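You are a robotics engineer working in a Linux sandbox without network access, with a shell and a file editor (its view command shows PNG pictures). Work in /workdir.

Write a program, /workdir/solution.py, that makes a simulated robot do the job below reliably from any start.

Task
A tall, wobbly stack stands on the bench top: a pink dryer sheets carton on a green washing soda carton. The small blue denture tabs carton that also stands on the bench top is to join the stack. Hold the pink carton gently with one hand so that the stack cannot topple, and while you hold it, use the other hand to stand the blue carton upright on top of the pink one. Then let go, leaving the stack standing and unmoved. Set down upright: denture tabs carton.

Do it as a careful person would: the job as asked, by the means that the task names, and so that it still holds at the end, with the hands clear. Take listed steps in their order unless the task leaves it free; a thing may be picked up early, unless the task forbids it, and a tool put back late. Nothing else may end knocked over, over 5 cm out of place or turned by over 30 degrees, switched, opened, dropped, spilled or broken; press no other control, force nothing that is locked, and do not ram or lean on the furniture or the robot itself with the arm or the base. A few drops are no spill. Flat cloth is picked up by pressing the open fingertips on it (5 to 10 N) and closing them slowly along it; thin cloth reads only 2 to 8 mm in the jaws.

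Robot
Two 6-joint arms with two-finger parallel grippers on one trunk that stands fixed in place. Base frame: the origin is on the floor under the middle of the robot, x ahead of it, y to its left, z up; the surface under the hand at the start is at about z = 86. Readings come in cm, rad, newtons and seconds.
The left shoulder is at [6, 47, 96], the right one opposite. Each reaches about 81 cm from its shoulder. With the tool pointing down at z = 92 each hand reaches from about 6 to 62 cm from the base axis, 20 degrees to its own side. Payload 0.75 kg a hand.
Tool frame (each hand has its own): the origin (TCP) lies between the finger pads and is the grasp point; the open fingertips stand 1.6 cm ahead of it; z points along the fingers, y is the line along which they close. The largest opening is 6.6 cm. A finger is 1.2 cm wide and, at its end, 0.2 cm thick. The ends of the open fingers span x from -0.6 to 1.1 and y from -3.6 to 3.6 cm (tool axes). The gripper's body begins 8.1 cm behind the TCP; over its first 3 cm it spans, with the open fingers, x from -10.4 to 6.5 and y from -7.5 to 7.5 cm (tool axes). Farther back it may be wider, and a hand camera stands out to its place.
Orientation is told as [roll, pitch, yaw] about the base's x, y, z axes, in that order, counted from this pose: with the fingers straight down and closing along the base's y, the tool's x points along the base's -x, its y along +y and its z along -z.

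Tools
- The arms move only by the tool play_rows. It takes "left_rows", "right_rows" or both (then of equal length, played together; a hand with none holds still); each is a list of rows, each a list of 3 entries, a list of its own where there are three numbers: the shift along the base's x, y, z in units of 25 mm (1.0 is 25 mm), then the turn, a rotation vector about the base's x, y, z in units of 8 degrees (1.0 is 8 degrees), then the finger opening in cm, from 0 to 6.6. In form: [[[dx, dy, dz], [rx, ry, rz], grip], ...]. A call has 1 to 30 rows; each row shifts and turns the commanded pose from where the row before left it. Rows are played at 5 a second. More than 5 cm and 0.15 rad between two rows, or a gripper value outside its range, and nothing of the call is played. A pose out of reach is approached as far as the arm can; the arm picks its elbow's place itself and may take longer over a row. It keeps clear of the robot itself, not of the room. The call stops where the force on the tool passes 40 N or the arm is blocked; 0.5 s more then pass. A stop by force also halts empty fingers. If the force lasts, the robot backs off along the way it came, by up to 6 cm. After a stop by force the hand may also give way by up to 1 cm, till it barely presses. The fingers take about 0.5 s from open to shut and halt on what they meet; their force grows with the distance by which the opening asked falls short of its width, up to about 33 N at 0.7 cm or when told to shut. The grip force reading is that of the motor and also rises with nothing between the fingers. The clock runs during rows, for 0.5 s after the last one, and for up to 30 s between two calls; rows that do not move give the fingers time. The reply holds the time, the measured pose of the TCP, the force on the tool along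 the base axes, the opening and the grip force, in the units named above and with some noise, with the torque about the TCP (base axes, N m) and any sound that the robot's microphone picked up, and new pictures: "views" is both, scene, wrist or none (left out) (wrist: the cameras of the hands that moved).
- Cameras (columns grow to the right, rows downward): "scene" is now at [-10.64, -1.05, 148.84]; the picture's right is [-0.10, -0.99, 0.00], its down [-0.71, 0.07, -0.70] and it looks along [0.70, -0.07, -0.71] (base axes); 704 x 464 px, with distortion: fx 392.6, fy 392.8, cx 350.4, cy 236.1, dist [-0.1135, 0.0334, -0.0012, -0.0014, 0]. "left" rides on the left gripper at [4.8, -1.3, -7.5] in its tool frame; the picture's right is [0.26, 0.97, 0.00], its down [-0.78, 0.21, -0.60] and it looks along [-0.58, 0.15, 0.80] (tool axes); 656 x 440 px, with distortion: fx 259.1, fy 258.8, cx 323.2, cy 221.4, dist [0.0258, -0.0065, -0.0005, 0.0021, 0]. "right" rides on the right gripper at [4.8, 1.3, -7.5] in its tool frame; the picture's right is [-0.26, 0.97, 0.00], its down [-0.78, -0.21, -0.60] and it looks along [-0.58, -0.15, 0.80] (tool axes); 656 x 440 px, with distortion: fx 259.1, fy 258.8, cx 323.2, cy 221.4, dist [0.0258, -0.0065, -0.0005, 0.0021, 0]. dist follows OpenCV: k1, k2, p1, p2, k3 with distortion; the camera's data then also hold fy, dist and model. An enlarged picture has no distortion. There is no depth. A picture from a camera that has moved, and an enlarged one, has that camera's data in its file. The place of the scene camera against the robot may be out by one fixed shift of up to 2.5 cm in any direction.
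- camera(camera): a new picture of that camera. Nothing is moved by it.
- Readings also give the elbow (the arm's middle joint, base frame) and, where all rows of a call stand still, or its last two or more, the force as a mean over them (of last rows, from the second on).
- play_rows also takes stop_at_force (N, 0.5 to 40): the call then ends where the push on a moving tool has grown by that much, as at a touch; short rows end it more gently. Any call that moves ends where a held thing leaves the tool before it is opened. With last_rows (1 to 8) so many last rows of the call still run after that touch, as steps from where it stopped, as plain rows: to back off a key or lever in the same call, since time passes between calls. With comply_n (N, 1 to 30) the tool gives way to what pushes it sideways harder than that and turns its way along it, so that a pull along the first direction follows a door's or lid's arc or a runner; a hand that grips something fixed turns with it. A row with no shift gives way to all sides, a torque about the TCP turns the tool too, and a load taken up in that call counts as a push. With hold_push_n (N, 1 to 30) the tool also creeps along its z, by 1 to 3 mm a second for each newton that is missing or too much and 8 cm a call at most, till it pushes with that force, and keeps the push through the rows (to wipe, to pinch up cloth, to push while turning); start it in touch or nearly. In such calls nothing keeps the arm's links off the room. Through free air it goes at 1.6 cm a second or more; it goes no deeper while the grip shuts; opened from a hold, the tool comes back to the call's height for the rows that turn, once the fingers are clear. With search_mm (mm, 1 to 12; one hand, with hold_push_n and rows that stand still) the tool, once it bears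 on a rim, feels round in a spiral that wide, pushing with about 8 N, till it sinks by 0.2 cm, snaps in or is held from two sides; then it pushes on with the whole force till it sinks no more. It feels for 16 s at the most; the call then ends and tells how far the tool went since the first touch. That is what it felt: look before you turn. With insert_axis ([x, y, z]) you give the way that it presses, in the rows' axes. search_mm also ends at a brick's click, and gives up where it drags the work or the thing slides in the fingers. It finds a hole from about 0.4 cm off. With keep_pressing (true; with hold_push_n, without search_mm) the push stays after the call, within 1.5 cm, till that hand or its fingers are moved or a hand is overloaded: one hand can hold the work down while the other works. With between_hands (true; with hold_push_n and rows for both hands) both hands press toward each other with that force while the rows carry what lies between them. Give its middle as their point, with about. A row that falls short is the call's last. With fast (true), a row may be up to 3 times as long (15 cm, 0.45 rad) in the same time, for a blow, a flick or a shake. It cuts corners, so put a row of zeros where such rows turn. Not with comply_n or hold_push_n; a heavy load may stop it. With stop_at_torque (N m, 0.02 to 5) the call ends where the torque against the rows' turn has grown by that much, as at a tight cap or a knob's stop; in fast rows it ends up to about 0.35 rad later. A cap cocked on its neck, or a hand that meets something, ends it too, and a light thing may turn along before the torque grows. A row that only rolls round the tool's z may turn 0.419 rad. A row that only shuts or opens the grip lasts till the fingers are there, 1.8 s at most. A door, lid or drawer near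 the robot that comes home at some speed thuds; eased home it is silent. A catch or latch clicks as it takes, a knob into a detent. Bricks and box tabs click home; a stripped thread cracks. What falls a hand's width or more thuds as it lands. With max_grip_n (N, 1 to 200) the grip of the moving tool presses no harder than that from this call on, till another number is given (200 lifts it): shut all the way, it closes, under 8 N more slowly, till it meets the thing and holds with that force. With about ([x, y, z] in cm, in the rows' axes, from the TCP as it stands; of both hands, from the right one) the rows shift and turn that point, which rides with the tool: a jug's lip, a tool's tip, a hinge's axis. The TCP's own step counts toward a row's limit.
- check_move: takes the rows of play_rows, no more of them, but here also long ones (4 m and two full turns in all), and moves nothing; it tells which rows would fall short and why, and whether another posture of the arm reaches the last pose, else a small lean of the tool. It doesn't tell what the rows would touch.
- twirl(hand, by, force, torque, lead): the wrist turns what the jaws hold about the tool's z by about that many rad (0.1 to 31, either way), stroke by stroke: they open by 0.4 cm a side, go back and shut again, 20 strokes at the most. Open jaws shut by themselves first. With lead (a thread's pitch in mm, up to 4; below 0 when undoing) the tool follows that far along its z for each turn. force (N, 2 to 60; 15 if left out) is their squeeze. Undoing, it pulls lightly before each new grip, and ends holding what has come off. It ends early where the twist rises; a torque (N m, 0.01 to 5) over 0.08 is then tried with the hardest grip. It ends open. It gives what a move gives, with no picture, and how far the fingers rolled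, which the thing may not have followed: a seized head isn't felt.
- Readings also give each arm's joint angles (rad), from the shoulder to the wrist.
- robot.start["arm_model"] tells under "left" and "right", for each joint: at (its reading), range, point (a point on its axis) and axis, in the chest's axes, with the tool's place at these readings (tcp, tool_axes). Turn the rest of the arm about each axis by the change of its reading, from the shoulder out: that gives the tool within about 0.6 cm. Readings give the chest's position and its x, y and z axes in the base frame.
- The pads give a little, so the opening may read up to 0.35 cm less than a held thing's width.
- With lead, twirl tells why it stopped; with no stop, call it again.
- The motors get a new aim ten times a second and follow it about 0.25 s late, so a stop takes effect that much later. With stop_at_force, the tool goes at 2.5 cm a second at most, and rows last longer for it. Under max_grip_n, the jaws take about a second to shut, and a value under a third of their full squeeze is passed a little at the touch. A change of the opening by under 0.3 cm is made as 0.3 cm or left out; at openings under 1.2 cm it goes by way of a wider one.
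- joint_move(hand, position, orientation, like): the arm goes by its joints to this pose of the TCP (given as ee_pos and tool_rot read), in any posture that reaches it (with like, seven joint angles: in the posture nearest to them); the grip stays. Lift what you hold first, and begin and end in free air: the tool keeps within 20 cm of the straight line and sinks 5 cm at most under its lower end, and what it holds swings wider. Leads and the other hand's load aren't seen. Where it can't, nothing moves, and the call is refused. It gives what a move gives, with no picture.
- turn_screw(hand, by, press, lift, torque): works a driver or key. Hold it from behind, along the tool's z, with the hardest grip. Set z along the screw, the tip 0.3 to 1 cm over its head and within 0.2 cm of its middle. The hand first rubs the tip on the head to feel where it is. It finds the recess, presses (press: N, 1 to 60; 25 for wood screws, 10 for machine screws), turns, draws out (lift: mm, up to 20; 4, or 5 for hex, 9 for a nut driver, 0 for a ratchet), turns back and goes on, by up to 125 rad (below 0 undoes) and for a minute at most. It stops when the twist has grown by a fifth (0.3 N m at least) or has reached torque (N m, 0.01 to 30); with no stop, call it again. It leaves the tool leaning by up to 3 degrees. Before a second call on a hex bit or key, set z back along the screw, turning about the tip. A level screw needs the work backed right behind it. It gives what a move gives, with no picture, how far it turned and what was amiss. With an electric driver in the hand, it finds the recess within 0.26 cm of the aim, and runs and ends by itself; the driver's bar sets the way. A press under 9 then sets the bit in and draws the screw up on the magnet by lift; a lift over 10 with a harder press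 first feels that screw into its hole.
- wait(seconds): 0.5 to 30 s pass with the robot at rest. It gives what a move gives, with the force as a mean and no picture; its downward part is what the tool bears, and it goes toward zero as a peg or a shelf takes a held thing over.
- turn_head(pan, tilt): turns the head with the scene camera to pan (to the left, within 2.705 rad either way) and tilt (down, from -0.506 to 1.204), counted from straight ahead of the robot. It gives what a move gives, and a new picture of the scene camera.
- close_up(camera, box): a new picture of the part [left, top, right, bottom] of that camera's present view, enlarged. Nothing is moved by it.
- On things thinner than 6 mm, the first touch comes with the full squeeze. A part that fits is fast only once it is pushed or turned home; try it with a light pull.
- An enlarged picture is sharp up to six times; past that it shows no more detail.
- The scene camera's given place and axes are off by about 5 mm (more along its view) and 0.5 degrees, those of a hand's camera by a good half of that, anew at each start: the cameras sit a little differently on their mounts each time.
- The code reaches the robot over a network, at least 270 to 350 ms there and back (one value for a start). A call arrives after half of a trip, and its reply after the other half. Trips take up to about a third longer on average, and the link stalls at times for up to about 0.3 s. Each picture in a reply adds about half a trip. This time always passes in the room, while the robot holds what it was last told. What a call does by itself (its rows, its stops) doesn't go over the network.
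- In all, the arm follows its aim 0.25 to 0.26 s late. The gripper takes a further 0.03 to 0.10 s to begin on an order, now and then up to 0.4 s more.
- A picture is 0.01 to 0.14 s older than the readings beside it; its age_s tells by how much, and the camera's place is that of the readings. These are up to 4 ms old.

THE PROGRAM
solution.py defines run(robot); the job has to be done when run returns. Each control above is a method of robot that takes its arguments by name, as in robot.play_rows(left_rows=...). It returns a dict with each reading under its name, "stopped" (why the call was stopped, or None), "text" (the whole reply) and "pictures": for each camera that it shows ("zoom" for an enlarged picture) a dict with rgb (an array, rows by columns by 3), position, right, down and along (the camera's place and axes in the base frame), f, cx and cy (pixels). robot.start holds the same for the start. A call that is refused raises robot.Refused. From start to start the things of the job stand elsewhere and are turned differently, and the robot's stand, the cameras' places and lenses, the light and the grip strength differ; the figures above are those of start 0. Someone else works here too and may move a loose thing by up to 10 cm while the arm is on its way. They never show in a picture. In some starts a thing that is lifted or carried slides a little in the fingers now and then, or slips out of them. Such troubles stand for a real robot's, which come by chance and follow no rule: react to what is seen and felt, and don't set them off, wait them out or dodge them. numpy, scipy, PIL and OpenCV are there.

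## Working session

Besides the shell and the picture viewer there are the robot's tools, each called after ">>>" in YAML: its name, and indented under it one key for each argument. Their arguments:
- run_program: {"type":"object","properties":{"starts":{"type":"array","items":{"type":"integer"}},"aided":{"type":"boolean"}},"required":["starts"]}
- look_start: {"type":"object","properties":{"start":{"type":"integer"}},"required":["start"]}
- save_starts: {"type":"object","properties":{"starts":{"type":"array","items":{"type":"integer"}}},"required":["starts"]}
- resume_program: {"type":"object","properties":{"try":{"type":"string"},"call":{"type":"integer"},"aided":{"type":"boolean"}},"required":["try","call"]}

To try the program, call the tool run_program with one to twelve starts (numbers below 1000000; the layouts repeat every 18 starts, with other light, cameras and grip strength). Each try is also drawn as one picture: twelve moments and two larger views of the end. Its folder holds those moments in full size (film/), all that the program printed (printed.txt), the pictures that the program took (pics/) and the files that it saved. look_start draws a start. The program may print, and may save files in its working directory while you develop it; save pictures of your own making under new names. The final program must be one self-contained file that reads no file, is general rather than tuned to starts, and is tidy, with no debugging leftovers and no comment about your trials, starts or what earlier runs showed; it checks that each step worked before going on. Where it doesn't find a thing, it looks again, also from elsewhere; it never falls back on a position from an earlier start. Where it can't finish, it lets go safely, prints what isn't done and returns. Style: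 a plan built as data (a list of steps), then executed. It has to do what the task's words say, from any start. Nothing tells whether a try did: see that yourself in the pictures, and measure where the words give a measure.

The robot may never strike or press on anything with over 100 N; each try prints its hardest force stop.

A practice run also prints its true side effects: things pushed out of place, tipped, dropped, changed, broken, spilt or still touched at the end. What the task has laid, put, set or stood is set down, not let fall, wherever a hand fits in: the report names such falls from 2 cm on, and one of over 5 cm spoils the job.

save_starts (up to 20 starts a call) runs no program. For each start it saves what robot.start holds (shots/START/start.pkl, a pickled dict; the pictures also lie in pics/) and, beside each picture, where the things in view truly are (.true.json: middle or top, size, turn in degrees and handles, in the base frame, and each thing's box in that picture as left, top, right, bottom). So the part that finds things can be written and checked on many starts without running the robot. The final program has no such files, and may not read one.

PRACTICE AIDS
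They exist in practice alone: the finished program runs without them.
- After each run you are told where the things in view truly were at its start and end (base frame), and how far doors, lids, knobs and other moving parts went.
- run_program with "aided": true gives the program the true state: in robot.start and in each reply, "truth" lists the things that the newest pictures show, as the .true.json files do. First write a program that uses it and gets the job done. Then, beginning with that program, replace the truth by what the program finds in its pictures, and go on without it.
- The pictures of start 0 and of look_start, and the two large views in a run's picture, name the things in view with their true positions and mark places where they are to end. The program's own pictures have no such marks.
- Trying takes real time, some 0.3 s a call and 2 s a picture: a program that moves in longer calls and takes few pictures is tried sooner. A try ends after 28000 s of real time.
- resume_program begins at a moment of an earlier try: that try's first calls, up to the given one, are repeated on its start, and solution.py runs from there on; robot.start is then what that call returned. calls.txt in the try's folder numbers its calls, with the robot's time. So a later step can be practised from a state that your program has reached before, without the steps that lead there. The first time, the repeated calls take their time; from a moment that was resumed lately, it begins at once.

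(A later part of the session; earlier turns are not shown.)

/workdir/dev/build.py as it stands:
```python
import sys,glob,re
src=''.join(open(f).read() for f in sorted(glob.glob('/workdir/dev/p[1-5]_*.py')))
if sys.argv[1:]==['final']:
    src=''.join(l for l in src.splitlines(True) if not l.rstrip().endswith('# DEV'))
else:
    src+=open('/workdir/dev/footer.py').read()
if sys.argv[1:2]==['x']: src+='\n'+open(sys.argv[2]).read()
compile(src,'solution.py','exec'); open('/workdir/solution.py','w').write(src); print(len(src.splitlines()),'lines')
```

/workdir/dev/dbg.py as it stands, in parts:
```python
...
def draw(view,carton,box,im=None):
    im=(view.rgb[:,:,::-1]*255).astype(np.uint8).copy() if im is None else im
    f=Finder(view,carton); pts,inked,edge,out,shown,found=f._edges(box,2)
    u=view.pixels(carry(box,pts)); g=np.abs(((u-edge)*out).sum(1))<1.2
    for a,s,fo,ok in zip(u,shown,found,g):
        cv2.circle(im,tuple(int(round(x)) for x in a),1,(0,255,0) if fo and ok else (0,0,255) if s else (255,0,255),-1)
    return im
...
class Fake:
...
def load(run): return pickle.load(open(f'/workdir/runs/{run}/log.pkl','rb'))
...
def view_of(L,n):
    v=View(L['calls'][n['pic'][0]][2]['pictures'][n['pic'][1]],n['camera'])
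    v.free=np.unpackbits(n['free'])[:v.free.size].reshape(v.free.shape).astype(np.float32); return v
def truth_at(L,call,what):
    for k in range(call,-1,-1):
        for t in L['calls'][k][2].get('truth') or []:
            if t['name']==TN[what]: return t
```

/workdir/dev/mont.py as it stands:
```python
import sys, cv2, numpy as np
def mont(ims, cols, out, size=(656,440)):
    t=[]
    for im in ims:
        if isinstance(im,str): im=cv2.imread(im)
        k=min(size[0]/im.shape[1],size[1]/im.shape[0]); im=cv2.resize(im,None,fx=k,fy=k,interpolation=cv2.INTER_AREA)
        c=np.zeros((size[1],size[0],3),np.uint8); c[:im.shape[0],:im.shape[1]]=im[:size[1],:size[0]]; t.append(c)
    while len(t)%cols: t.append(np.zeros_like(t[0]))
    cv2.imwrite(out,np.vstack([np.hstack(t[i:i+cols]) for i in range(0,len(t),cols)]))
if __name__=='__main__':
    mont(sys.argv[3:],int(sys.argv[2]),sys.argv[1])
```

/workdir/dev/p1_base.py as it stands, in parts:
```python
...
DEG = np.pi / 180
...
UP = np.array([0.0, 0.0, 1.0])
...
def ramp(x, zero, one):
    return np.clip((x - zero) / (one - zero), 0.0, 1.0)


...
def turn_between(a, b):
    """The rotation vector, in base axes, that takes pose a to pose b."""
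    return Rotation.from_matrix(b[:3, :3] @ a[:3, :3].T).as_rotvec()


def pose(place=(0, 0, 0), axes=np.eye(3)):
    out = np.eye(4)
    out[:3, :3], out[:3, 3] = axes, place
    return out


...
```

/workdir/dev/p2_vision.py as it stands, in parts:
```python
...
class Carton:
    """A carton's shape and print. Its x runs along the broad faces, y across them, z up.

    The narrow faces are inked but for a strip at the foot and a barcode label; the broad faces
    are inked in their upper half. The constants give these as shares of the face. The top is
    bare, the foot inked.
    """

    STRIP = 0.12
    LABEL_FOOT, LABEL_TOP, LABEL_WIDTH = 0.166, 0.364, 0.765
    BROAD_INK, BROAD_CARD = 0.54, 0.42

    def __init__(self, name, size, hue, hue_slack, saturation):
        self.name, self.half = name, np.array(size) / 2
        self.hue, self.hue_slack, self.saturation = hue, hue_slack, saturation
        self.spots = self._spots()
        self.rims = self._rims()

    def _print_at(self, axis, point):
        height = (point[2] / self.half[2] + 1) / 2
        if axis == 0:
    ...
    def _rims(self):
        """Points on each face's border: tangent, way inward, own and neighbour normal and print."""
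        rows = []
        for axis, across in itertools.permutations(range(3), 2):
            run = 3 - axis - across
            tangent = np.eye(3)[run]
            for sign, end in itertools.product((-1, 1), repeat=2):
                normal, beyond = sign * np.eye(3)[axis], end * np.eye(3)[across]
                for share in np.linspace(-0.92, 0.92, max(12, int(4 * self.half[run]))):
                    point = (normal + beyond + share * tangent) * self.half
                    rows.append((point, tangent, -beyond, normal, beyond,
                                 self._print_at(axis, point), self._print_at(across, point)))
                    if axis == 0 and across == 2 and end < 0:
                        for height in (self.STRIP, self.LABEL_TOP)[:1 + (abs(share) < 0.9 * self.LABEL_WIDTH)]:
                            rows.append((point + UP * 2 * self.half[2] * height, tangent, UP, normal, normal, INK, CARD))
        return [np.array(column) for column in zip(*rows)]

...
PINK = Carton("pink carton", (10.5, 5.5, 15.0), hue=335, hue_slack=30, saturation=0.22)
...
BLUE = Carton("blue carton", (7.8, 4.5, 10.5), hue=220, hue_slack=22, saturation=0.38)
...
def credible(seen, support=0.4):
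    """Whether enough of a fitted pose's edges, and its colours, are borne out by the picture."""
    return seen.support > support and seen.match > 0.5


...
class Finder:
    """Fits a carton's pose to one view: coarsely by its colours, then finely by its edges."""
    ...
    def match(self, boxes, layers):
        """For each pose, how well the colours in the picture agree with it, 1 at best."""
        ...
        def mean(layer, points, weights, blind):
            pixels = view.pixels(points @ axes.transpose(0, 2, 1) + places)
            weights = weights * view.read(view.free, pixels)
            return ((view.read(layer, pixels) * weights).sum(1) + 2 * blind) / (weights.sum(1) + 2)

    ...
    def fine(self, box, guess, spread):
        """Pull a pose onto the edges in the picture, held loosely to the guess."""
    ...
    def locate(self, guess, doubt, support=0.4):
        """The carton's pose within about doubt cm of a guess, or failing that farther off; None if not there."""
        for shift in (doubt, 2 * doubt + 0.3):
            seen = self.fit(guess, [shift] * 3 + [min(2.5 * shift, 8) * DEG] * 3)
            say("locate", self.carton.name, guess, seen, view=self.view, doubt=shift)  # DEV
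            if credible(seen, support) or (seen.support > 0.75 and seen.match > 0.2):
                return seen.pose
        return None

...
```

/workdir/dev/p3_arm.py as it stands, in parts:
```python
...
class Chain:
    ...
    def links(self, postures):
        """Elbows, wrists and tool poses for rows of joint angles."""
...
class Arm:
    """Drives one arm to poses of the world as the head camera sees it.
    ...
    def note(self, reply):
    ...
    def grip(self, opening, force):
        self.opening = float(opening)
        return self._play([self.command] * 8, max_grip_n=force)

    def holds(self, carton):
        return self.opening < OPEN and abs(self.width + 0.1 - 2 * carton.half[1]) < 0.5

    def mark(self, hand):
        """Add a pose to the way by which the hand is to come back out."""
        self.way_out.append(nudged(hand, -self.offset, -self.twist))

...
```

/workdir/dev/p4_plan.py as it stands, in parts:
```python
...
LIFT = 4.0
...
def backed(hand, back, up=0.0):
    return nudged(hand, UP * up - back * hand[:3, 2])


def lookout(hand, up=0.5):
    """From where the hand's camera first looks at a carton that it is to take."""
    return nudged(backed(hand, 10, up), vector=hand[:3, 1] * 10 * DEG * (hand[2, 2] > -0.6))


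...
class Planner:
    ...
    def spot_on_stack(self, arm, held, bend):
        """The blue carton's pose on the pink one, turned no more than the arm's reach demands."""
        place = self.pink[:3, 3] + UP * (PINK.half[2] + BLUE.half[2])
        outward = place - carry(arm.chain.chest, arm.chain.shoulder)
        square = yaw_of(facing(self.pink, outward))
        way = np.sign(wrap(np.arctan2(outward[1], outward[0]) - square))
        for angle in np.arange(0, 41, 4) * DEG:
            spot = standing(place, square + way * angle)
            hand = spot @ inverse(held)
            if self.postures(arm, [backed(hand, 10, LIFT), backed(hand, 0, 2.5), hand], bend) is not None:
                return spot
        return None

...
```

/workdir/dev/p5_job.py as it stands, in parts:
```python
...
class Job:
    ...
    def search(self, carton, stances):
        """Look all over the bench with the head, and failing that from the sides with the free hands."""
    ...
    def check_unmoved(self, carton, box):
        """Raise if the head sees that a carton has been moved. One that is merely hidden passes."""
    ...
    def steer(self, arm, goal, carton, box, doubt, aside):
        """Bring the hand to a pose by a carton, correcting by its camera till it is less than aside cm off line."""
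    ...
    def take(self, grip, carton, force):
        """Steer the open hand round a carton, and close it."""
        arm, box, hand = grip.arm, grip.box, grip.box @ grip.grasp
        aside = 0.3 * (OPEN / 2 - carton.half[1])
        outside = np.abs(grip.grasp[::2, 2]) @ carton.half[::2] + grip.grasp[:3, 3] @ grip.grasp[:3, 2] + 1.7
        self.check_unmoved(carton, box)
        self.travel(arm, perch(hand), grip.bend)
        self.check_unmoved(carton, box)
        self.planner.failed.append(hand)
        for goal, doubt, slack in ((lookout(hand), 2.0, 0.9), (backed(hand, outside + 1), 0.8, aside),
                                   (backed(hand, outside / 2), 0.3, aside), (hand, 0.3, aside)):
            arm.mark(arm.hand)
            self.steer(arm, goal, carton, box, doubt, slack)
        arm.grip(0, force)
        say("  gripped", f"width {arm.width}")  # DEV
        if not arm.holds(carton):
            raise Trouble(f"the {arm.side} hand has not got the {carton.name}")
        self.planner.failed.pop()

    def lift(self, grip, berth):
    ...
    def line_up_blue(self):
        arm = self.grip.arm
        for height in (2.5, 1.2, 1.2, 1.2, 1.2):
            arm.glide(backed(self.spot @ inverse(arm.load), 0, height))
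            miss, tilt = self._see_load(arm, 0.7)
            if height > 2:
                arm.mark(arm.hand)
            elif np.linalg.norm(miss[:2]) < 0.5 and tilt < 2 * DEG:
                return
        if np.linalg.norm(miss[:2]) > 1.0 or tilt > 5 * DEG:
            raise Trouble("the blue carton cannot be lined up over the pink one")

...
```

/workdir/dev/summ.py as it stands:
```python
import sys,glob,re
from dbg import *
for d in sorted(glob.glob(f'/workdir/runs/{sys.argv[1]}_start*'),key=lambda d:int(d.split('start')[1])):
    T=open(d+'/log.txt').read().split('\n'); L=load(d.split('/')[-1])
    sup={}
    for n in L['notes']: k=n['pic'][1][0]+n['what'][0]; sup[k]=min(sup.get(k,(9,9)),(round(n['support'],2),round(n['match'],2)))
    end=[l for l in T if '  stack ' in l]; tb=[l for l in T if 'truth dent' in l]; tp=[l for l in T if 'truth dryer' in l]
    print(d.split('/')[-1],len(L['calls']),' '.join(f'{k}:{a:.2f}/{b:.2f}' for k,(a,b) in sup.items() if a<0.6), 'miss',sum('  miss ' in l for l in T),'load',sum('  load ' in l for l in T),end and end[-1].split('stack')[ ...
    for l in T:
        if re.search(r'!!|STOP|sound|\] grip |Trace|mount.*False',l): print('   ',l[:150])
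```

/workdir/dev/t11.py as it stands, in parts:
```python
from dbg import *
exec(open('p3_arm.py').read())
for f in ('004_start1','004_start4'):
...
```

```bash
cd /workdir/dev; cat > t44.py <<'E'
from dbg import *
import re
def seq(run):
    L=load(run); R=Fake(0); R.start=L['start']; out={'left':[],'right':[]}; arms={s:Arm(R,s) for s in out}
    for l in open(f'/workdir/runs/{run}/log.txt'):
        m=re.match(r'\[(\d+)\].*off \[(.*?)\] tw \[(.*?)\]',l)
        if m:
            n,kw,r=L['calls'][int(m[1])-1]; side='left' if 'left_rows' in kw else 'right'; a=arms[side]; a.note(r)
            out[side].append((a,a.posture.copy(),a.read.copy(),np.array(m[2].split(),float),np.array(m[3].split(),float)*DEG))
    return out
def jac(a,q):
    T=a.chain.links(np.vstack([q,q+1e-4*np.eye(6)]))[2]
    return np.array([np.concatenate([t[:3,3]-T[0][:3,3],turn_between(T[0],t)]) for t in T[1:]]).T/1e-4
def run(S,sq,ss,noise):
    P=np.diag(np.square(list(sq)+[ss]*3)); x=np.zeros(9); res=np.zeros(6); last=np.zeros(6); E=[]
    for k,(a,q,read,o,t) in enumerate(S):
        H=np.hstack([jac(a,q),np.eye(6)[:,:3]]); z=np.concatenate([o,t])
        if k: E.append((np.linalg.norm((z-last)[:3]),np.linalg.norm((z-H@x-res)[:3]),np.linalg.norm((z-last)[3:])/DEG,np.linalg.norm((z-H@x-res)[3:])/DEG))
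        K=P@H.T@np.linalg.inv(H@P@H.T+np.diag(np.square([noise]*3+[1.5*DEG]*3))); x=x+K@(z-H@x); P=P-K@H@P
        res=z-H@x; last=z
    return np.array(E),x
runs=[d.split('/')[-2] for d in sorted(glob.glob('/workdir/runs/0*/log.txt')) if d.split('/')[-2][:3] in('008','012','013','019','021')]
SS={r:seq(r) for r in runs}
for sq in ([1,1,1,2,2,2],[.5,1,2,3,3,3],[.3,.3,1,3,3,3]):
  for ss in (0.7,1.5):
    E=np.vstack([run(S,np.array(sq)*DEG,ss,0.4)[0] for r in runs for S in SS[r].values() if len(S)>1])
    print(sq,ss,np.sqrt((E**2).mean(0)),np.percentile(E,98,axis=0))
for r in runs:
    if int(r.split('start')[1])%18 in(11,4,9):
        E,x=run(SS[r]['right'],np.array([.5,1,2,3,3,3])*DEG,1.0,0.4); print(r,E[:,0].max().round(1),E[:,1].max().round(1),(x[:6]/DEG).round(1),x[6:].round(1))
E
python3 t44.py
```

```text
[1, 1, 1, 2, 2, 2] 0.7 [0.46 0.34 1.35 1.22] [1.66 0.83 3.62 2.81]
[1, 1, 1, 2, 2, 2] 1.5 [0.46 0.33 1.35 1.22] [1.66 0.82 3.62 2.85]
[0.5, 1, 2, 3, 3, 3] 0.7 [0.46 0.33 1.35 1.23] [1.66 0.89 3.62 2.98]
[0.5, 1, 2, 3, 3, 3] 1.5 [0.46 0.32 1.35 1.24] [1.66 0.87 3.62 2.98]
[0.3, 0.3, 1, 3, 3, 3] 0.7 [0.46 0.32 1.35 1.25] [1.66 0.92 3.62 3.05]
[0.3, 0.3, 1, 3, 3, 3] 1.5 [0.46 0.31 1.35 1.25] [1.66 0.95 3.62 3.06]
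008_start22 0.1 0.1 [-0.   0.   0.   0.7  1.2  2.3] [0.3 0.2 0.4]
008_start27 0.1 0.1 [ 0.3  0.3 -0.8 -1.4 -1.8 -3. ] [-0.8  1.5  0. ]
008_start29 4.6 1.4 [-1.   0.3 -1.4  9.5 -2.1  0.1] [ 0. -3. -0.]
012_start22 0.4 0.4 [-0.3 -0.4 -1.5  2.5  2.1  2.2] [0.5 0.4 0.1]
012_start29 2.2 2.1 [ 0.9 -0.2  0.8  2.6 -2.6  1.7] [ 2.9 -4.4  0.6]
013_start40 0.2 0.2 [-0.4 -0.4 -0.9  1.8  1.9  2.2] [ 1.3 -0.7  0.1]
013_start45 0.3 0.2 [ 0.1  0.   0.1 -0.5 -1.1 -2.1] [-0.4  0.4  0.3]
013_start47 2.4 1.1 [-0.5 -1.1  0.4  9.2 -2.6 -0.9] [-0.3 -3.  -0.1]
019_start45 3.1 3.0 [-0.   3.5 -2.6  0.1 -2.  -2.5] [-1.1 -0.8  3.2]
021_start47 2.3 2.1 [-0.7 -0.7 -0.3 10.3 -2.7 -0.6] [-0.8 -3.1 -0. ]
```

```bash
cd /workdir/dev; python3 - <<'E'
p=open('p2_vision.py').read()
p=p.replace('''            if credible(seen, support) or (seen.support > 0.75 and seen.match > 0.2):
                return seen.pose''','''            if seen.support > support and seen.match > 0.5 - 0.3 * ramp(seen.support, 0.5, 0.8):
                return seen.pose''')
p=p.replace('''        """The carton's pose within about doubt cm of a guess, or failing that farther off; None if not there."""
''','''        """The carton's pose within about doubt cm of a guess, or failing that farther off; None if not there.

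        Clear edges make up for poor colours, as in the hand's own shadow.
        """
''')
open('p2_vision.py','w').write(p)
p=open('p3_arm.py').read()
p=p.replace("abs(self.width + 0.1 - 2 * carton.half[1]) < 0.5","-0.7 < self.width - 2 * carton.half[1] < 0.9")
open('p3_arm.py','w').write(p)
p=open('p4_plan.py').read()
p=p.replace("[backed(hand, 10, LIFT), backed(hand, 0, 2.5), hand]","[backed(hand, 10, LIFT), backed(hand, 0, 3.5), hand]")
open('p4_plan.py','w').write(p)
p=open('p5_job.py').read()
old=p[p.index("        for goal, doubt, slack in ((lookout(hand)"):p.index("        arm.grip(0, force)")]
new='''        arm.mark(arm.hand)
        self.steer(arm, lookout(hand), carton, box, 2.0, 0.9)
        if np.linalg.norm(arm.offset) > 3:
            self.check_unmoved(carton, box)
        for back, doubt in ((outside + 1, 0.8), (outside / 2, 0.3), (0, 0.3)):
            arm.mark(arm.hand)
            self.steer(arm, backed(hand, back), carton, box, doubt, aside)
'''
p=p.replace(old,new)
p=p.replace("for height in (2.5, 1.2, 1.2, 1.2, 1.2):","for height in (3.5, 1.2, 1.2, 1.2, 1.2):")
open('p5_job.py','w').write(p)
E
python3 t14.py | awk '{print $1,$(NF-9),$(NF-8),$(NF-7),$(NF-6)}' | tr '\n' ';'; python3 build.py
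```

```text
0 place az 90 tilt;1 place az 74 tilt;2 elbow 1.3 to [;3 place az 90 tilt;4 place az 90 tilt;5 place az 90 tilt;6 place az 90 tilt;7 place az 74 tilt;8 place az 90 tilt;9 place az 90 tilt;10 place az 90 tilt;11 place az 90 tilt;12 elbow 1.5 to [;13 elbow 1.5 to [;14 elbow 1.4 to [;15 place az 86 tilt;16 place az 90 tilt;17 place az -90 tilt;1458 lines
```

>>> run_program:
  starts: [11,65,83,101,119,137]
  aided: true

```text
start 11: the program ran to its end; ended at 212 s after 84 calls; force stops 0; side effects: none; picture: runs/022_start11/film.png
truly, at the start (base frame, cm): dryer sheets box middle [41.0, 5.0, 108.5], turned -90.0 degrees; denture tabs box middle [33.0, -20.6, 91.2], turned -129.0 degrees; hair colour box middle [35.0, 30.0, 91.2], turned -90.0 degrees; toothbrush head middle [58.8, -53.0, 104.9], turned -90.0 degrees; ultraviolet steriliser box start button middle [52.8, 45.9, 91.2], slid to -0.0 (shut 0.0, open 0.3); electric toothbrush power button middle [57.4, -53.0, 96.5], slid to -0.0 (shut 0.0, open 0.3); ultraviolet steriliser box lid middle [54.9, 59.0, 91.7], turned to -0.0 degrees (shut 0.0, open 100.0); electric toothbrush middle [59.0, -53.0, 93.5], turned -90.0 degrees; ultraviolet steriliser box middle [55.0, 56.6, 88.5], turned -90.0 degrees; brush washer pad middle [57.0, 33.0, 89.3], turned to 0.0 degrees (shut 0.0, open 360.0); bench jug middle [57.5, -25.0, 93.2], turned 0.0 degrees; brush washer middle [57.0, 31.5, 89.8], turned -90.0 degrees; brush washer switch middle [55.8, 26.1, 89.3], slid to 0.0 (shut 0.0, open 1.8); rechargeable battery middle [51.9, -70.0, 86.7], turned -94.0 degrees
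truly, at the end (base frame, cm): dryer sheets box middle [40.9, 5.1, 108.5], turned -90.0 degrees; denture tabs box middle [40.5, 5.1, 121.2], turned -102.0 degrees; hair colour box middle [35.0, 30.0, 91.2], turned -90.0 degrees; toothbrush head middle [58.8, -53.0, 104.9], turned -90.0 degrees; ultraviolet steriliser box start button middle [52.8, 45.9, 91.2], slid to -0.0 (shut 0.0, open 0.3); electric toothbrush power button middle [57.4, -53.0, 96.5], slid to -0.0 (shut 0.0, open 0.3); ultraviolet steriliser box lid middle [54.9, 59.0, 91.7], turned to -0.0 degrees (shut 0.0, open 100.0); electric toothbrush middle [59.0, -53.0, 93.5], turned -90.0 degrees; ultraviolet steriliser box middle [55.0, 56.6, 88.5], turned -90.0 degrees; brush washer pad middle [57.0, 33.0, 89.3], turned to 0.0 degrees (shut 0.0, open 360.0); bench jug middle [57.5, -25.0, 93.2], turned 0.0 degrees; brush washer middle [57.0, 31.5, 89.8], turned -90.0 degrees; brush washer switch middle [55.8, 26.1, 89.3], slid to 0.0 (shut 0.0, open 1.8); rechargeable battery middle [51.9, -70.0, 86.7], turned -94.0 degrees
truly, parts that move: ultraviolet steriliser box start button slides from 0 (shut) to 3 (open) mm: -0 at the start, -0 to -0 on the way, -0 at the end; electric toothbrush power button slides from 0 (shut) to 3 (open) mm: -0 at the start, -0 to -0 on the way, -0 at the end; ultraviolet steriliser box lid turns from 0 (shut) to 100 (open) degrees: -0 at the start, -0 to -0 on the way, -0 at the end; brush washer pad turns from 0 (shut) to 360 (open) degrees: 0 at the start, 0 to 0 on the way, 0 at the end; brush washer switch slides from 0 (shut) to 18 (open) mm: 0 at the start, 0 to 0 on the way, 0 at the end; bench third top drawer slides from 0 (shut) to 400 (open) mm: 0 at the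 start, 0 to 0 on the way, 0 at the end; straightener arm turns from 0 (shut) to 9 (open) degrees: 9 at the start, 9 to 9 on the way, 9 at the end; roller heater switch slides from 0 (shut) to 18 (open) mm: 0 at the start, 0 to 0 on the way, 0 at the end
Done: the blue carton stands on the stack, and both hands are clear.
calls 84 time 211.2

start 65: the program ran to its end; ended at 150 s after 59 calls; force stops 0; side effects: none; picture: runs/022_start65/film.png
truly, at the start (base frame, cm): dryer sheets box middle [41.0, 5.0, 108.5], turned -90.0 degrees; denture tabs box middle [33.0, -20.6, 91.2], turned -129.0 degrees; hair colour box middle [35.0, 30.0, 91.2], turned -90.0 degrees; toothbrush head middle [58.8, -53.0, 104.9], turned -90.0 degrees; ultraviolet steriliser box start button middle [52.8, 45.9, 91.2], slid to -0.0 (shut 0.0, open 0.3); electric toothbrush power button middle [57.4, -53.0, 96.5], slid to -0.0 (shut 0.0, open 0.3); ultraviolet steriliser box lid middle [54.9, 59.0, 91.7], turned to -0.0 degrees (shut 0.0, open 100.0); electric toothbrush middle [59.0, -53.0, 93.5], turned -90.0 degrees; ultraviolet steriliser box middle [55.0, 56.6, 88.5], turned -90.0 degrees; brush washer pad middle [57.0, 33.0, 89.3], turned to 0.0 degrees (shut 0.0, open 360.0); bench jug middle [57.5, -25.0, 93.2], turned 0.0 degrees; brush washer middle [57.0, 31.5, 89.8], turned -90.0 degrees; rechargeable battery middle [51.9, -70.0, 86.7], turned -94.0 degrees
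truly, at the end (base frame, cm): dryer sheets box middle [41.0, 5.0, 108.5], turned -90.0 degrees; denture tabs box middle [40.6, 5.0, 121.2], turned -93.0 degrees; hair colour box middle [35.0, 30.0, 91.2], turned -90.0 degrees; toothbrush head middle [58.8, -53.0, 104.9], turned -90.0 degrees; ultraviolet steriliser box start button middle [52.8, 45.9, 91.2], slid to -0.0 (shut 0.0, open 0.3); electric toothbrush power button middle [57.4, -53.0, 96.5], slid to -0.0 (shut 0.0, open 0.3); ultraviolet steriliser box lid middle [54.9, 59.0, 91.7], turned to -0.0 degrees (shut 0.0, open 100.0); electric toothbrush middle [59.0, -53.0, 93.5], turned -90.0 degrees; ultraviolet steriliser box middle [55.0, 56.6, 88.5], turned -90.0 degrees; brush washer pad middle [57.0, 33.0, 89.3], turned to 0.0 degrees (shut 0.0, open 360.0); bench jug middle [57.5, -25.0, 93.2], turned 0.0 degrees; brush washer middle [57.0, 31.5, 89.8], turned -90.0 degrees; brush washer switch middle [55.8, 26.1, 89.3], slid to 0.0 (shut 0.0, open 1.8); rechargeable battery middle [51.9, -70.0, 86.7], turned -94.0 degrees
truly, parts that move: ultraviolet steriliser box start button slides from 0 (shut) to 3 (open) mm: -0 at the start, -0 to -0 on the way, -0 at the end; electric toothbrush power button slides from 0 (shut) to 3 (open) mm: -0 at the start, -0 to -0 on the way, -0 at the end; ultraviolet steriliser box lid turns from 0 (shut) to 100 (open) degrees: -0 at the start, -0 to -0 on the way, -0 at the end; brush washer pad turns from 0 (shut) to 360 (open) degrees: 0 at the start, 0 to 0 on the way, 0 at the end; brush washer switch slides from 0 (shut) to 18 (open) mm: 0 at the start, 0 to 0 on the way, 0 at the end; wax warmer dial turns from 0 (shut) to 180 (open) degrees: 0 at the start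, 0 to 0 on the way, 0 at the end; bench third top drawer slides from 0 (shut) to 400 (open) mm: 0 at the start, 0 to 0 on the way, 0 at the end; wax warmer lid turns from 0 (shut) to 105 (open) degrees: -0 at the start, -0 to -0 on the way, -0 at the end
Done: the blue carton stands on the stack, and both hands are clear.
calls 59 time 149.6

start 83: the program ran to its end; ended at 154 s after 60 calls; force stops 0; side effects: none; picture: runs/022_start83/film.png
truly, at the start (base frame, cm): dryer sheets box middle [41.0, 5.0, 108.5], turned -90.0 degrees; denture tabs box middle [33.0, -20.6, 91.2], turned -129.0 degrees; hair colour box middle [35.0, 30.0, 91.2], turned -90.0 degrees; toothbrush head middle [58.8, -53.0, 104.9], turned -90.0 degrees; ultraviolet steriliser box start button middle [52.8, 45.9, 91.2], slid to -0.0 (shut 0.0, open 0.3); electric toothbrush power button middle [57.4, -53.0, 96.5], slid to -0.0 (shut 0.0, open 0.3); ultraviolet steriliser box lid middle [54.9, 59.0, 91.7], turned to -0.0 degrees (shut 0.0, open 100.0); electric toothbrush middle [59.0, -53.0, 93.5], turned -90.0 degrees; ultraviolet steriliser box middle [55.0, 56.6, 88.5], turned -90.0 degrees; brush washer pad middle [57.0, 33.0, 89.3], turned to 0.0 degrees (shut 0.0, open 360.0); bench jug middle [57.5, -25.0, 93.2], turned 0.0 degrees; brush washer middle [57.0, 31.5, 89.8], turned -90.0 degrees; brush washer switch middle [55.8, 26.1, 89.3], slid to 0.0 (shut 0.0, open 1.8); rechargeable battery middle [51.9, -70.0, 86.7], turned -94.0 degrees
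truly, at the end (base frame, cm): dryer sheets box middle [41.0, 5.0, 108.5], turned -90.0 degrees; denture tabs box middle [40.3, 4.8, 121.2], turned -98.0 degrees; hair colour box middle [35.0, 30.0, 91.2], turned -90.0 degrees; toothbrush head middle [58.8, -53.0, 104.9], turned -90.0 degrees; ultraviolet steriliser box start button middle [52.8, 45.9, 91.2], slid to -0.0 (shut 0.0, open 0.3); electric toothbrush power button middle [57.4, -53.0, 96.5], slid to -0.0 (shut 0.0, open 0.3); ultraviolet steriliser box lid middle [54.9, 59.0, 91.7], turned to -0.0 degrees (shut 0.0, open 100.0); electric toothbrush middle [59.0, -53.0, 93.5], turned -90.0 degrees; ultraviolet steriliser box middle [55.0, 56.6, 88.5], turned -90.0 degrees; brush washer pad middle [57.0, 33.0, 89.3], turned to 0.0 degrees (shut 0.0, open 360.0); bench jug middle [57.5, -25.0, 93.2], turned 0.0 degrees; brush washer middle [57.0, 31.5, 89.8], turned -90.0 degrees; brush washer switch middle [55.8, 26.1, 89.3], slid to 0.0 (shut 0.0, open 1.8); rechargeable battery middle [51.9, -70.0, 86.7], turned -94.0 degrees
truly, parts that move: ultraviolet steriliser box start button slides from 0 (shut) to 3 (open) mm: -0 at the start, -0 to -0 on the way, -0 at the end; electric toothbrush power button slides from 0 (shut) to 3 (open) mm: -0 at the start, -0 to -0 on the way, -0 at the end; ultraviolet steriliser box lid turns from 0 (shut) to 100 (open) degrees: -0 at the start, -0 to -0 on the way, -0 at the end; brush washer pad turns from 0 (shut) to 360 (open) degrees: 0 at the start, 0 to 0 on the way, 0 at the end; brush washer switch slides from 0 (shut) to 18 (open) mm: 0 at the start, 0 to 0 on the way, 0 at the end; bench third top drawer slides from 0 (shut) to 400 (open) mm: 0 at the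 start, 0 to 0 on the way, 0 at the end; wax warmer lid turns from 0 (shut) to 105 (open) degrees: -0 at the start, -0 to -0 on the way, -0 at the end
Done: the blue carton stands on the stack, and both hands are clear.
calls 60 time 152.8

start 101: the program ran to its end; ended at 214 s after 84 calls; force stops 0; side effects: none; picture: runs/022_start101/film.png
truly, at the start (base frame, cm): dryer sheets box middle [41.0, 5.0, 108.5], turned -90.0 degrees; denture tabs box middle [33.0, -20.6, 91.2], turned -129.0 degrees; hair colour box middle [35.0, 30.0, 91.2], turned -90.0 degrees; toothbrush head middle [58.8, -53.0, 104.9], turned -90.0 degrees; ultraviolet steriliser box start button middle [52.8, 45.9, 91.2], slid to -0.0 (shut 0.0, open 0.3); electric toothbrush power button middle [57.4, -53.0, 96.5], slid to -0.0 (shut 0.0, open 0.3); ultraviolet steriliser box lid middle [54.9, 59.0, 91.7], turned to -0.0 degrees (shut 0.0, open 100.0); electric toothbrush middle [59.0, -53.0, 93.5], turned -90.0 degrees; ultraviolet steriliser box middle [55.0, 56.6, 88.5], turned -90.0 degrees; brush washer pad middle [57.0, 33.0, 89.3], turned to 0.0 degrees (shut 0.0, open 360.0); bench jug middle [57.5, -25.0, 93.2], turned 0.0 degrees; brush washer middle [57.0, 31.5, 89.8], turned -90.0 degrees; brush washer switch middle [55.8, 26.1, 89.3], slid to 0.0 (shut 0.0, open 1.8); rechargeable battery middle [51.9, -70.0, 86.7], turned -94.0 degrees
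truly, at the end (base frame, cm): dryer sheets box middle [41.0, 5.1, 108.5], turned -91.0 degrees; denture tabs box middle [40.5, 5.1, 121.2], turned -98.0 degrees; hair colour box middle [35.0, 30.0, 91.2], turned -90.0 degrees; toothbrush head middle [58.8, -53.0, 104.9], turned -90.0 degrees; ultraviolet steriliser box start button middle [52.8, 45.9, 91.2], slid to -0.0 (shut 0.0, open 0.3); electric toothbrush power button middle [57.4, -53.0, 96.5], slid to -0.0 (shut 0.0, open 0.3); ultraviolet steriliser box lid middle [54.9, 59.0, 91.7], turned to -0.0 degrees (shut 0.0, open 100.0); electric toothbrush middle [59.0, -53.0, 93.5], turned -90.0 degrees; ultraviolet steriliser box middle [55.0, 56.6, 88.5], turned -90.0 degrees; brush washer pad middle [57.0, 33.0, 89.3], turned to 0.0 degrees (shut 0.0, open 360.0); bench jug middle [57.5, -25.0, 93.2], turned 0.0 degrees; brush washer middle [57.0, 31.5, 89.8], turned -90.0 degrees; brush washer switch middle [55.8, 26.1, 89.3], slid to 0.0 (shut 0.0, open 1.8); rechargeable battery middle [51.9, -70.0, 86.7], turned -94.0 degrees
truly, parts that move: ultraviolet steriliser box start button slides from 0 (shut) to 3 (open) mm: -0 at the start, -0 to -0 on the way, -0 at the end; electric toothbrush power button slides from 0 (shut) to 3 (open) mm: -0 at the start, -0 to -0 on the way, -0 at the end; ultraviolet steriliser box lid turns from 0 (shut) to 100 (open) degrees: -0 at the start, -0 to -0 on the way, -0 at the end; brush washer pad turns from 0 (shut) to 360 (open) degrees: 0 at the start, 0 to 0 on the way, 0 at the end; brush washer switch slides from 0 (shut) to 18 (open) mm: 0 at the start, 0 to 0 on the way, 0 at the end; bench third top drawer slides from 0 (shut) to 400 (open) mm: 0 at the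 start, 0 to 0 on the way, 0 at the end; straightener arm turns from 0 (shut) to 9 (open) degrees: 9 at the start, 9 to 9 on the way, 9 at the end; roller heater switch slides from 0 (shut) to 18 (open) mm: 0 at the start, 0 to 0 on the way, 0 at the end
Done: the blue carton stands on the stack, and both hands are clear.
calls 84 time 212.9

start 119: the program ran to its end; ended at 147 s after 58 calls; force stops 0; side effects: none; picture: runs/022_start119/film.png
truly, at the start (base frame, cm): dryer sheets box middle [41.0, 5.0, 108.5], turned -90.0 degrees; denture tabs box middle [33.0, -20.6, 91.2], turned -129.0 degrees; hair colour box middle [35.0, 30.0, 91.2], turned -90.0 degrees; toothbrush head middle [58.8, -53.0, 104.9], turned -90.0 degrees; ultraviolet steriliser box start button middle [52.8, 45.9, 91.2], slid to -0.0 (shut 0.0, open 0.3); electric toothbrush power button middle [57.4, -53.0, 96.5], slid to -0.0 (shut 0.0, open 0.3); ultraviolet steriliser box lid middle [54.9, 59.0, 91.7], turned to -0.0 degrees (shut 0.0, open 100.0); electric toothbrush middle [59.0, -53.0, 93.5], turned -90.0 degrees; ultraviolet steriliser box middle [55.0, 56.6, 88.5], turned -90.0 degrees; brush washer pad middle [57.0, 33.0, 89.3], turned to 0.0 degrees (shut 0.0, open 360.0); bench jug middle [57.5, -25.0, 93.2], turned 0.0 degrees; brush washer middle [57.0, 31.5, 89.8], turned -90.0 degrees; rechargeable battery middle [51.9, -70.0, 86.7], turned -94.0 degrees
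truly, at the end (base frame, cm): dryer sheets box middle [41.0, 5.1, 108.5], turned -91.0 degrees; denture tabs box middle [40.5, 4.9, 121.2], turned -99.0 degrees; hair colour box middle [35.0, 30.0, 91.2], turned -90.0 degrees; toothbrush head middle [58.8, -53.0, 104.9], turned -90.0 degrees; ultraviolet steriliser box start button middle [52.8, 45.9, 91.2], slid to -0.0 (shut 0.0, open 0.3); electric toothbrush power button middle [57.4, -53.0, 96.5], slid to -0.0 (shut 0.0, open 0.3); ultraviolet steriliser box lid middle [54.9, 59.0, 91.7], turned to -0.0 degrees (shut 0.0, open 100.0); electric toothbrush middle [59.0, -53.0, 93.5], turned -90.0 degrees; ultraviolet steriliser box middle [55.0, 56.6, 88.5], turned -90.0 degrees; brush washer pad middle [57.0, 33.0, 89.3], turned to 0.0 degrees (shut 0.0, open 360.0); bench jug middle [57.5, -25.0, 93.2], turned 0.0 degrees; brush washer middle [57.0, 31.5, 89.8], turned -90.0 degrees; brush washer switch middle [55.8, 26.1, 89.3], slid to 0.0 (shut 0.0, open 1.8); rechargeable battery middle [51.9, -70.0, 86.7], turned -94.0 degrees
truly, parts that move: ultraviolet steriliser box start button slides from 0 (shut) to 3 (open) mm: -0 at the start, -0 to -0 on the way, -0 at the end; electric toothbrush power button slides from 0 (shut) to 3 (open) mm: -0 at the start, -0 to -0 on the way, -0 at the end; ultraviolet steriliser box lid turns from 0 (shut) to 100 (open) degrees: -0 at the start, -0 to -0 on the way, -0 at the end; brush washer pad turns from 0 (shut) to 360 (open) degrees: 0 at the start, 0 to 0 on the way, 0 at the end; brush washer switch slides from 0 (shut) to 18 (open) mm: 0 at the start, 0 to 0 on the way, 0 at the end; bench third top drawer slides from 0 (shut) to 400 (open) mm: 0 at the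 start, 0 to 0 on the way, 0 at the end; wax warmer lid turns from 0 (shut) to 105 (open) degrees: -0 at the start, -0 to -0 on the way, -0 at the end
Done: the blue carton stands on the stack, and both hands are clear.
calls 58 time 146.7

start 137: the program ran to its end; ended at 213 s after 82 calls; force stops 0; side effects: none; picture: runs/022_start137/film.png
truly, at the start (base frame, cm): dryer sheets box middle [41.0, 5.0, 108.5], turned -90.0 degrees; denture tabs box middle [33.0, -20.6, 91.2], turned -129.0 degrees; hair colour box middle [35.0, 30.0, 91.2], turned -90.0 degrees; toothbrush head middle [58.8, -53.0, 104.9], turned -90.0 degrees; ultraviolet steriliser box start button middle [52.8, 45.9, 91.2], slid to -0.0 (shut 0.0, open 0.3); electric toothbrush power button middle [57.4, -53.0, 96.5], slid to -0.0 (shut 0.0, open 0.3); ultraviolet steriliser box lid middle [54.9, 59.0, 91.7], turned to -0.0 degrees (shut 0.0, open 100.0); electric toothbrush middle [59.0, -53.0, 93.5], turned -90.0 degrees; ultraviolet steriliser box middle [55.0, 56.6, 88.5], turned -90.0 degrees; brush washer pad middle [57.0, 33.0, 89.3], turned to 0.0 degrees (shut 0.0, open 360.0); bench jug middle [57.5, -25.0, 93.2], turned 0.0 degrees; brush washer middle [57.0, 31.5, 89.8], turned -90.0 degrees; brush washer switch middle [55.8, 26.1, 89.3], slid to 0.0 (shut 0.0, open 1.8); rechargeable battery middle [51.9, -70.0, 86.7], turned -94.0 degrees
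truly, at the end (base frame, cm): dryer sheets box middle [41.0, 5.1, 108.5], turned -91.0 degrees; denture tabs box middle [40.4, 4.9, 121.2], turned -98.0 degrees; hair colour box middle [35.0, 30.0, 91.2], turned -90.0 degrees; toothbrush head middle [58.8, -53.0, 104.9], turned -90.0 degrees; ultraviolet steriliser box start button middle [52.8, 45.9, 91.2], slid to -0.0 (shut 0.0, open 0.3); electric toothbrush power button middle [57.4, -53.0, 96.5], slid to -0.0 (shut 0.0, open 0.3); ultraviolet steriliser box lid middle [54.9, 59.0, 91.7], turned to -0.0 degrees (shut 0.0, open 100.0); electric toothbrush middle [59.0, -53.0, 93.5], turned -90.0 degrees; ultraviolet steriliser box middle [55.0, 56.6, 88.5], turned -90.0 degrees; brush washer pad middle [57.0, 33.0, 89.3], turned to 0.0 degrees (shut 0.0, open 360.0); bench jug middle [57.5, -25.0, 93.2], turned 0.0 degrees; brush washer middle [57.0, 31.5, 89.8], turned -90.0 degrees; brush washer switch middle [55.8, 26.1, 89.3], slid to 0.0 (shut 0.0, open 1.8); rechargeable battery middle [51.9, -70.0, 86.7], turned -94.0 degrees
truly, parts that move: ultraviolet steriliser box start button slides from 0 (shut) to 3 (open) mm: -0 at the start, -0 to -0 on the way, -0 at the end; electric toothbrush power button slides from 0 (shut) to 3 (open) mm: -0 at the start, -0 to -0 on the way, -0 at the end; ultraviolet steriliser box lid turns from 0 (shut) to 100 (open) degrees: -0 at the start, -0 to -0 on the way, -0 at the end; brush washer pad turns from 0 (shut) to 360 (open) degrees: 0 at the start, 0 to 0 on the way, 0 at the end; brush washer switch slides from 0 (shut) to 18 (open) mm: 0 at the start, 0 to 0 on the way, 0 at the end; bench third top drawer slides from 0 (shut) to 400 (open) mm: 0 at the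 start, 0 to 0 on the way, 0 at the end; straightener arm turns from 0 (shut) to 9 (open) degrees: 9 at the start, 9 to 9 on the way, 9 at the end; roller heater switch slides from 0 (shut) to 18 (open) mm: 0 at the start, 0 to 0 on the way, 0 at the end
Done: the blue carton stands on the stack, and both hands are clear.
calls 82 time 212.1
```

```bash
cd /workdir/dev; cat >> summ.py <<'E'
    # did an approach disturb the carton?
    pos=None; ph=None
    for l in T:
        if '  miss' in l: ph='near'
        if 'gripped' in l or '== ' in l: ph=None
        m=re.search(r'truth dentu \((\[.*?\]), (\S+), (\d+)',l)
        if m:
            now=np.array(eval(m[1]))
            if ph and pos is not None and np.linalg.norm(now-pos)>0.45: print('    nudged',l[:80],(now-pos).round(1))
            pos=now
E
python3 summ.py 022 | cut -c1-170; for s in 11 65 83 101 119 137; do grep -A2 "== line the" ../runs/022_start$s/log.txt | grep "truth dentu" | cut -c1-70; done
```

```text
022_start11 84 zp:0.59/0.93 miss 19 load 5  [-0.46 -0.17 12.75] tilt 1.1  ([40.5, 5.1, 121.2], -102.0, 0)  ([40.9, 5.1, 108.5], -90.0, 0)
    [5] grip right az 51 dip 60 at [-0.5  0.   2.1] bend 1 leeway 0.0 to (array([ 39., -18.,  91.]), 75)
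    [31] grip right az 73 dip 14 at [-1.   0.   1.5] bend 1 leeway 0.0 to False
022_start65 59 zp:0.57/0.93 rb:0.56/0.80 miss 11 load 5  [-0.15 -0.03 12.75] tilt 0.2  ([40.6, 5.0, 121.2], -93.0, 0)  ([41.0, 5.0, 108.5], -90.0, 0)
    [5] grip right az 51 dip 14 at [-1.   0.   1.5] bend -1 leeway 0.0 to False
022_start83 60 zp:0.57/0.91 zb:0.56/0.73 miss 11 load 5  [-0.46 -0.14 12.75] tilt 0.1  ([40.3, 4.8, 121.2], -98.0, 0)  ([41.0, 5.0, 108.5], -90.0, 0)
    [6] grip right az 51 dip 14 at [-1.   0.   1.5] bend -1 leeway 0.0 to False
022_start101 84 zp:0.57/0.91 miss 19 load 5  [-0.35 -0.07 12.75] tilt 0.6  ([40.5, 5.1, 121.2], -98.0, 0)  ([41.0, 5.1, 108.5], -91.0, 0)
    [6] grip right az 51 dip 60 at [-0.5  0.   2.1] bend 1 leeway 0.0 to (array([ 38., -19.,  91.]), 75)
    [31] grip right az 74 dip 14 at [-1.   0.   1.5] bend 1 leeway 0.0 to False
022_start119 58 zp:0.55/0.91 miss 10 load 5  [-0.26 -0.17 12.75] tilt 0.3  ([40.5, 4.9, 121.2], -99.0, 0)  ([41.0, 5.1, 108.5], -91.0, 0)
    [4] grip right az 50 dip 14 at [-1.   0.   1.5] bend -1 leeway 0.0 to False
022_start137 82 zp:0.57/0.95 miss 17 load 5  [-0.38 -0.25 12.75] tilt 0.5  ([40.4, 4.9, 121.2], -98.0, 0)  ([41.0, 5.1, 108.5], -91.0, 0)
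    [6] grip right az 51 dip 60 at [-0.5  0.   2.1] bend 1 leeway 0.0 to (array([ 38., -19.,  91.]), 75)
    [30] grip right az 73 dip 14 at [-1.   0.   1.5] bend 1 leeway 0.0 to False
[59]     truth dentu ([40.3, 5.4, 124.4], -100.0, 2)
[33]     truth dentu ([40.5, 4.8, 124.4], -89.0, 1)
[33]     truth dentu ([40.4, 4.7, 124.3], -97.0, 1)
[59]     truth dentu ([40.3, 5.2, 124.0], -97.0, 1)
[31]     truth dentu ([40.8, 4.7, 123.9], -98.0, 2)
[32]     truth dentu ([40.8, 4.7, 124.0], -98.0, 2)
[57]     truth dentu ([40.4, 5.2, 124.4], -97.0, 2)
```

```bash
cd /workdir/dev; cat > t45.py <<'E'
from dbg import *
from multiprocessing import Pool
def one(args):
    run,shrink=args; L=load(run); N=L['notes']; out=[]
    cs={}
    for c in (BLUE,PINK):
        cs[c.name]=Carton(c.name,2*c.half-2*shrink,c.hue,c.hue_slack,c.saturation)
    for a,b in zip(N,N[1:]):
        if a['what']=='blue carton' and b['what']=='pink carton' and a['pic']==b['pic'] and a['pic'][1]=='zoom':
            tb,tp=truth_at(L,a['pic'][0],a['what']),truth_at(L,a['pic'][0],b['what']); v=view_of(L,a); eye=v.camera[:3,3]
            if tb['centre'][2]<121 or abs(tb['centre'][1]-tp['centre'][1])>2: continue
            B,P=(Finder(v,cs[n['what']]).fine(n['pose'],n['pose'],np.array([.7]*3+[2*DEG]*3)).pose[:3,3] for n in (a,b))
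            P2=eye+(P-eye)*(108.5-eye[2])/(P[2]-eye[2]); B2=eye+(B-eye)*(tb['centre'][2]+0.03-eye[2])/(B[2]-eye[2])
            d=np.array(tb['centre'])-tp['centre']+(0,0,.03)
            out.append(np.concatenate([B-P2-d,B-P-d,B2-P2-d,[tb['centre'][2]>121.5]]))
    return np.array(out)
runs=[d.split('/')[-2] for d in sorted(glob.glob('/workdir/runs/02[12]*/log.txt')+glob.glob('/workdir/runs/013*/log.txt'))]
for shrink in (0,0.03):
    with Pool(2) as p: A=np.vstack(p.map(one,[(r,shrink) for r in runs]))
    for h in (1,0): X=A[A[:,9]==h,:9]; print(shrink,'hover' if h else 'stand',len(X),X.mean(0),X.std(0))
E
python3 t45.py
```

```text
0 hover 46 [ 0.55  0.   -0.24  0.09 -0.05  0.13  0.1  -0.05  0.  ] [0.17 0.08 0.08 0.25 0.1  0.17 0.14 0.09 0.  ]
0 stand 78 [ 0.28 -0.01 -0.12 -0.12 -0.06  0.2   0.07 -0.04 -0.  ] [0.47 0.08 0.19 0.54 0.09 0.29 0.21 0.07 0.01]
0.03 hover 46 [ 0.19 -0.04 -0.04 -0.05 -0.08  0.15  0.11 -0.06  0.  ] [0.18 0.09 0.08 0.24 0.11 0.17 0.14 0.1  0.  ]
0.03 stand 78 [-0.07 -0.06  0.08 -0.25 -0.09  0.23  0.08 -0.05 -0.  ] [0.45 0.09 0.18 0.53 0.1  0.28 0.21 0.08 0.01]
```

```bash
cd /workdir/dev; python3 - <<'E'
p=open('p2_vision.py').read()
p=p.replace('''    BROAD_INK, BROAD_CARD = 0.54, 0.42
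''','''    BROAD_INK, BROAD_CARD = 0.54, 0.42
    ROUNDING = 0.04
''')
p=p.replace('''        """Points on each face's border: tangent, way inward, own and neighbour normal and print."""
        rows = []
''','''        """Points on each face's rounded border: tangent, way inward, own and neighbour normal and print."""
        rows, half = [], self.half - self.ROUNDING
''')
p=p.replace("max(12, int(4 * self.half[run]))):","max(12, int(4 * half[run]))):").replace("share * tangent) * self.half","share * tangent) * half").replace("point + UP * 2 * self.half[2] * height","point + UP * 2 * half[2] * height")
open('p2_vision.py','w').write(p)
E
sed -i 's/for shrink in (0,0.03):/for shrink in (0,):/' t45.py; cat >> t45.py <<'E'
X=A[A[:,9]==0]; print(np.sort(X[:,5])[[0,1,2,3,-4,-3,-2,-1]],np.sort(X[:,6])[[0,1,2,3,-4,-3,-2,-1]])
E
python3 t45.py
```

```text
0 hover 46 [ 0.07 -0.06  0.02 -0.11 -0.09  0.17  0.11 -0.06  0.  ] [0.17 0.1  0.08 0.24 0.11 0.16 0.14 0.1  0.  ]
0 stand 78 [-0.18 -0.07  0.15 -0.28 -0.09  0.22  0.08 -0.05 -0.  ] [0.44 0.09 0.18 0.52 0.1  0.28 0.21 0.08 0.01]
[-0.18 -0.18 -0.16 -0.16  0.88  0.98  1.03  1.04] [-0.56 -0.55 -0.32 -0.32  0.36  0.37  0.39  0.39]
```

```bash
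cd /workdir/dev; cat > t46.py <<'E'
from dbg import *
runs=[d.split('/')[-2] for d in sorted(glob.glob('/workdir/runs/02[12]*/log.txt')+glob.glob('/workdir/runs/013*/log.txt'))]
ims=[]
for run in runs:
    L=load(run); N=L['notes']
    for a,b in zip(N,N[1:]):
        if a['what']=='blue carton' and b['what']=='pink carton' and a['pic']==b['pic'] and a['pic'][1]=='zoom':
            tb=truth_at(L,a['pic'][0],a['what'])
            dz=a['pose'][2,3]-b['pose'][2,3]-12.75
            if 121<tb['centre'][2]<121.5 and abs(dz)>0.65:
                print(run,a['pic'],len(L['calls']),round(dz,2),round(a['support'],2),round(b['support'],2),(b['pose']-b['guess'])[:3,3],(a['pose']-a['guess'])[:3,3]); v=view_of(L,a); ims.append(draw(v,PINK,b['pose'],draw(v,BLUE,a['pose']))[:,150:550])
cv2.imwrite('../v/a.png',np.hstack(ims[:3]))
E
python3 t46.py
```

```text
Traceback (most recent call last):
  File "/workdir/dev/t46.py", line 12, in <module>
    cv2.imwrite('../v/a.png',np.hstack(ims[:3]))
                             ~~~~~~~~~^^^^^^^^^
ValueError: need at least one array to concatenate
```

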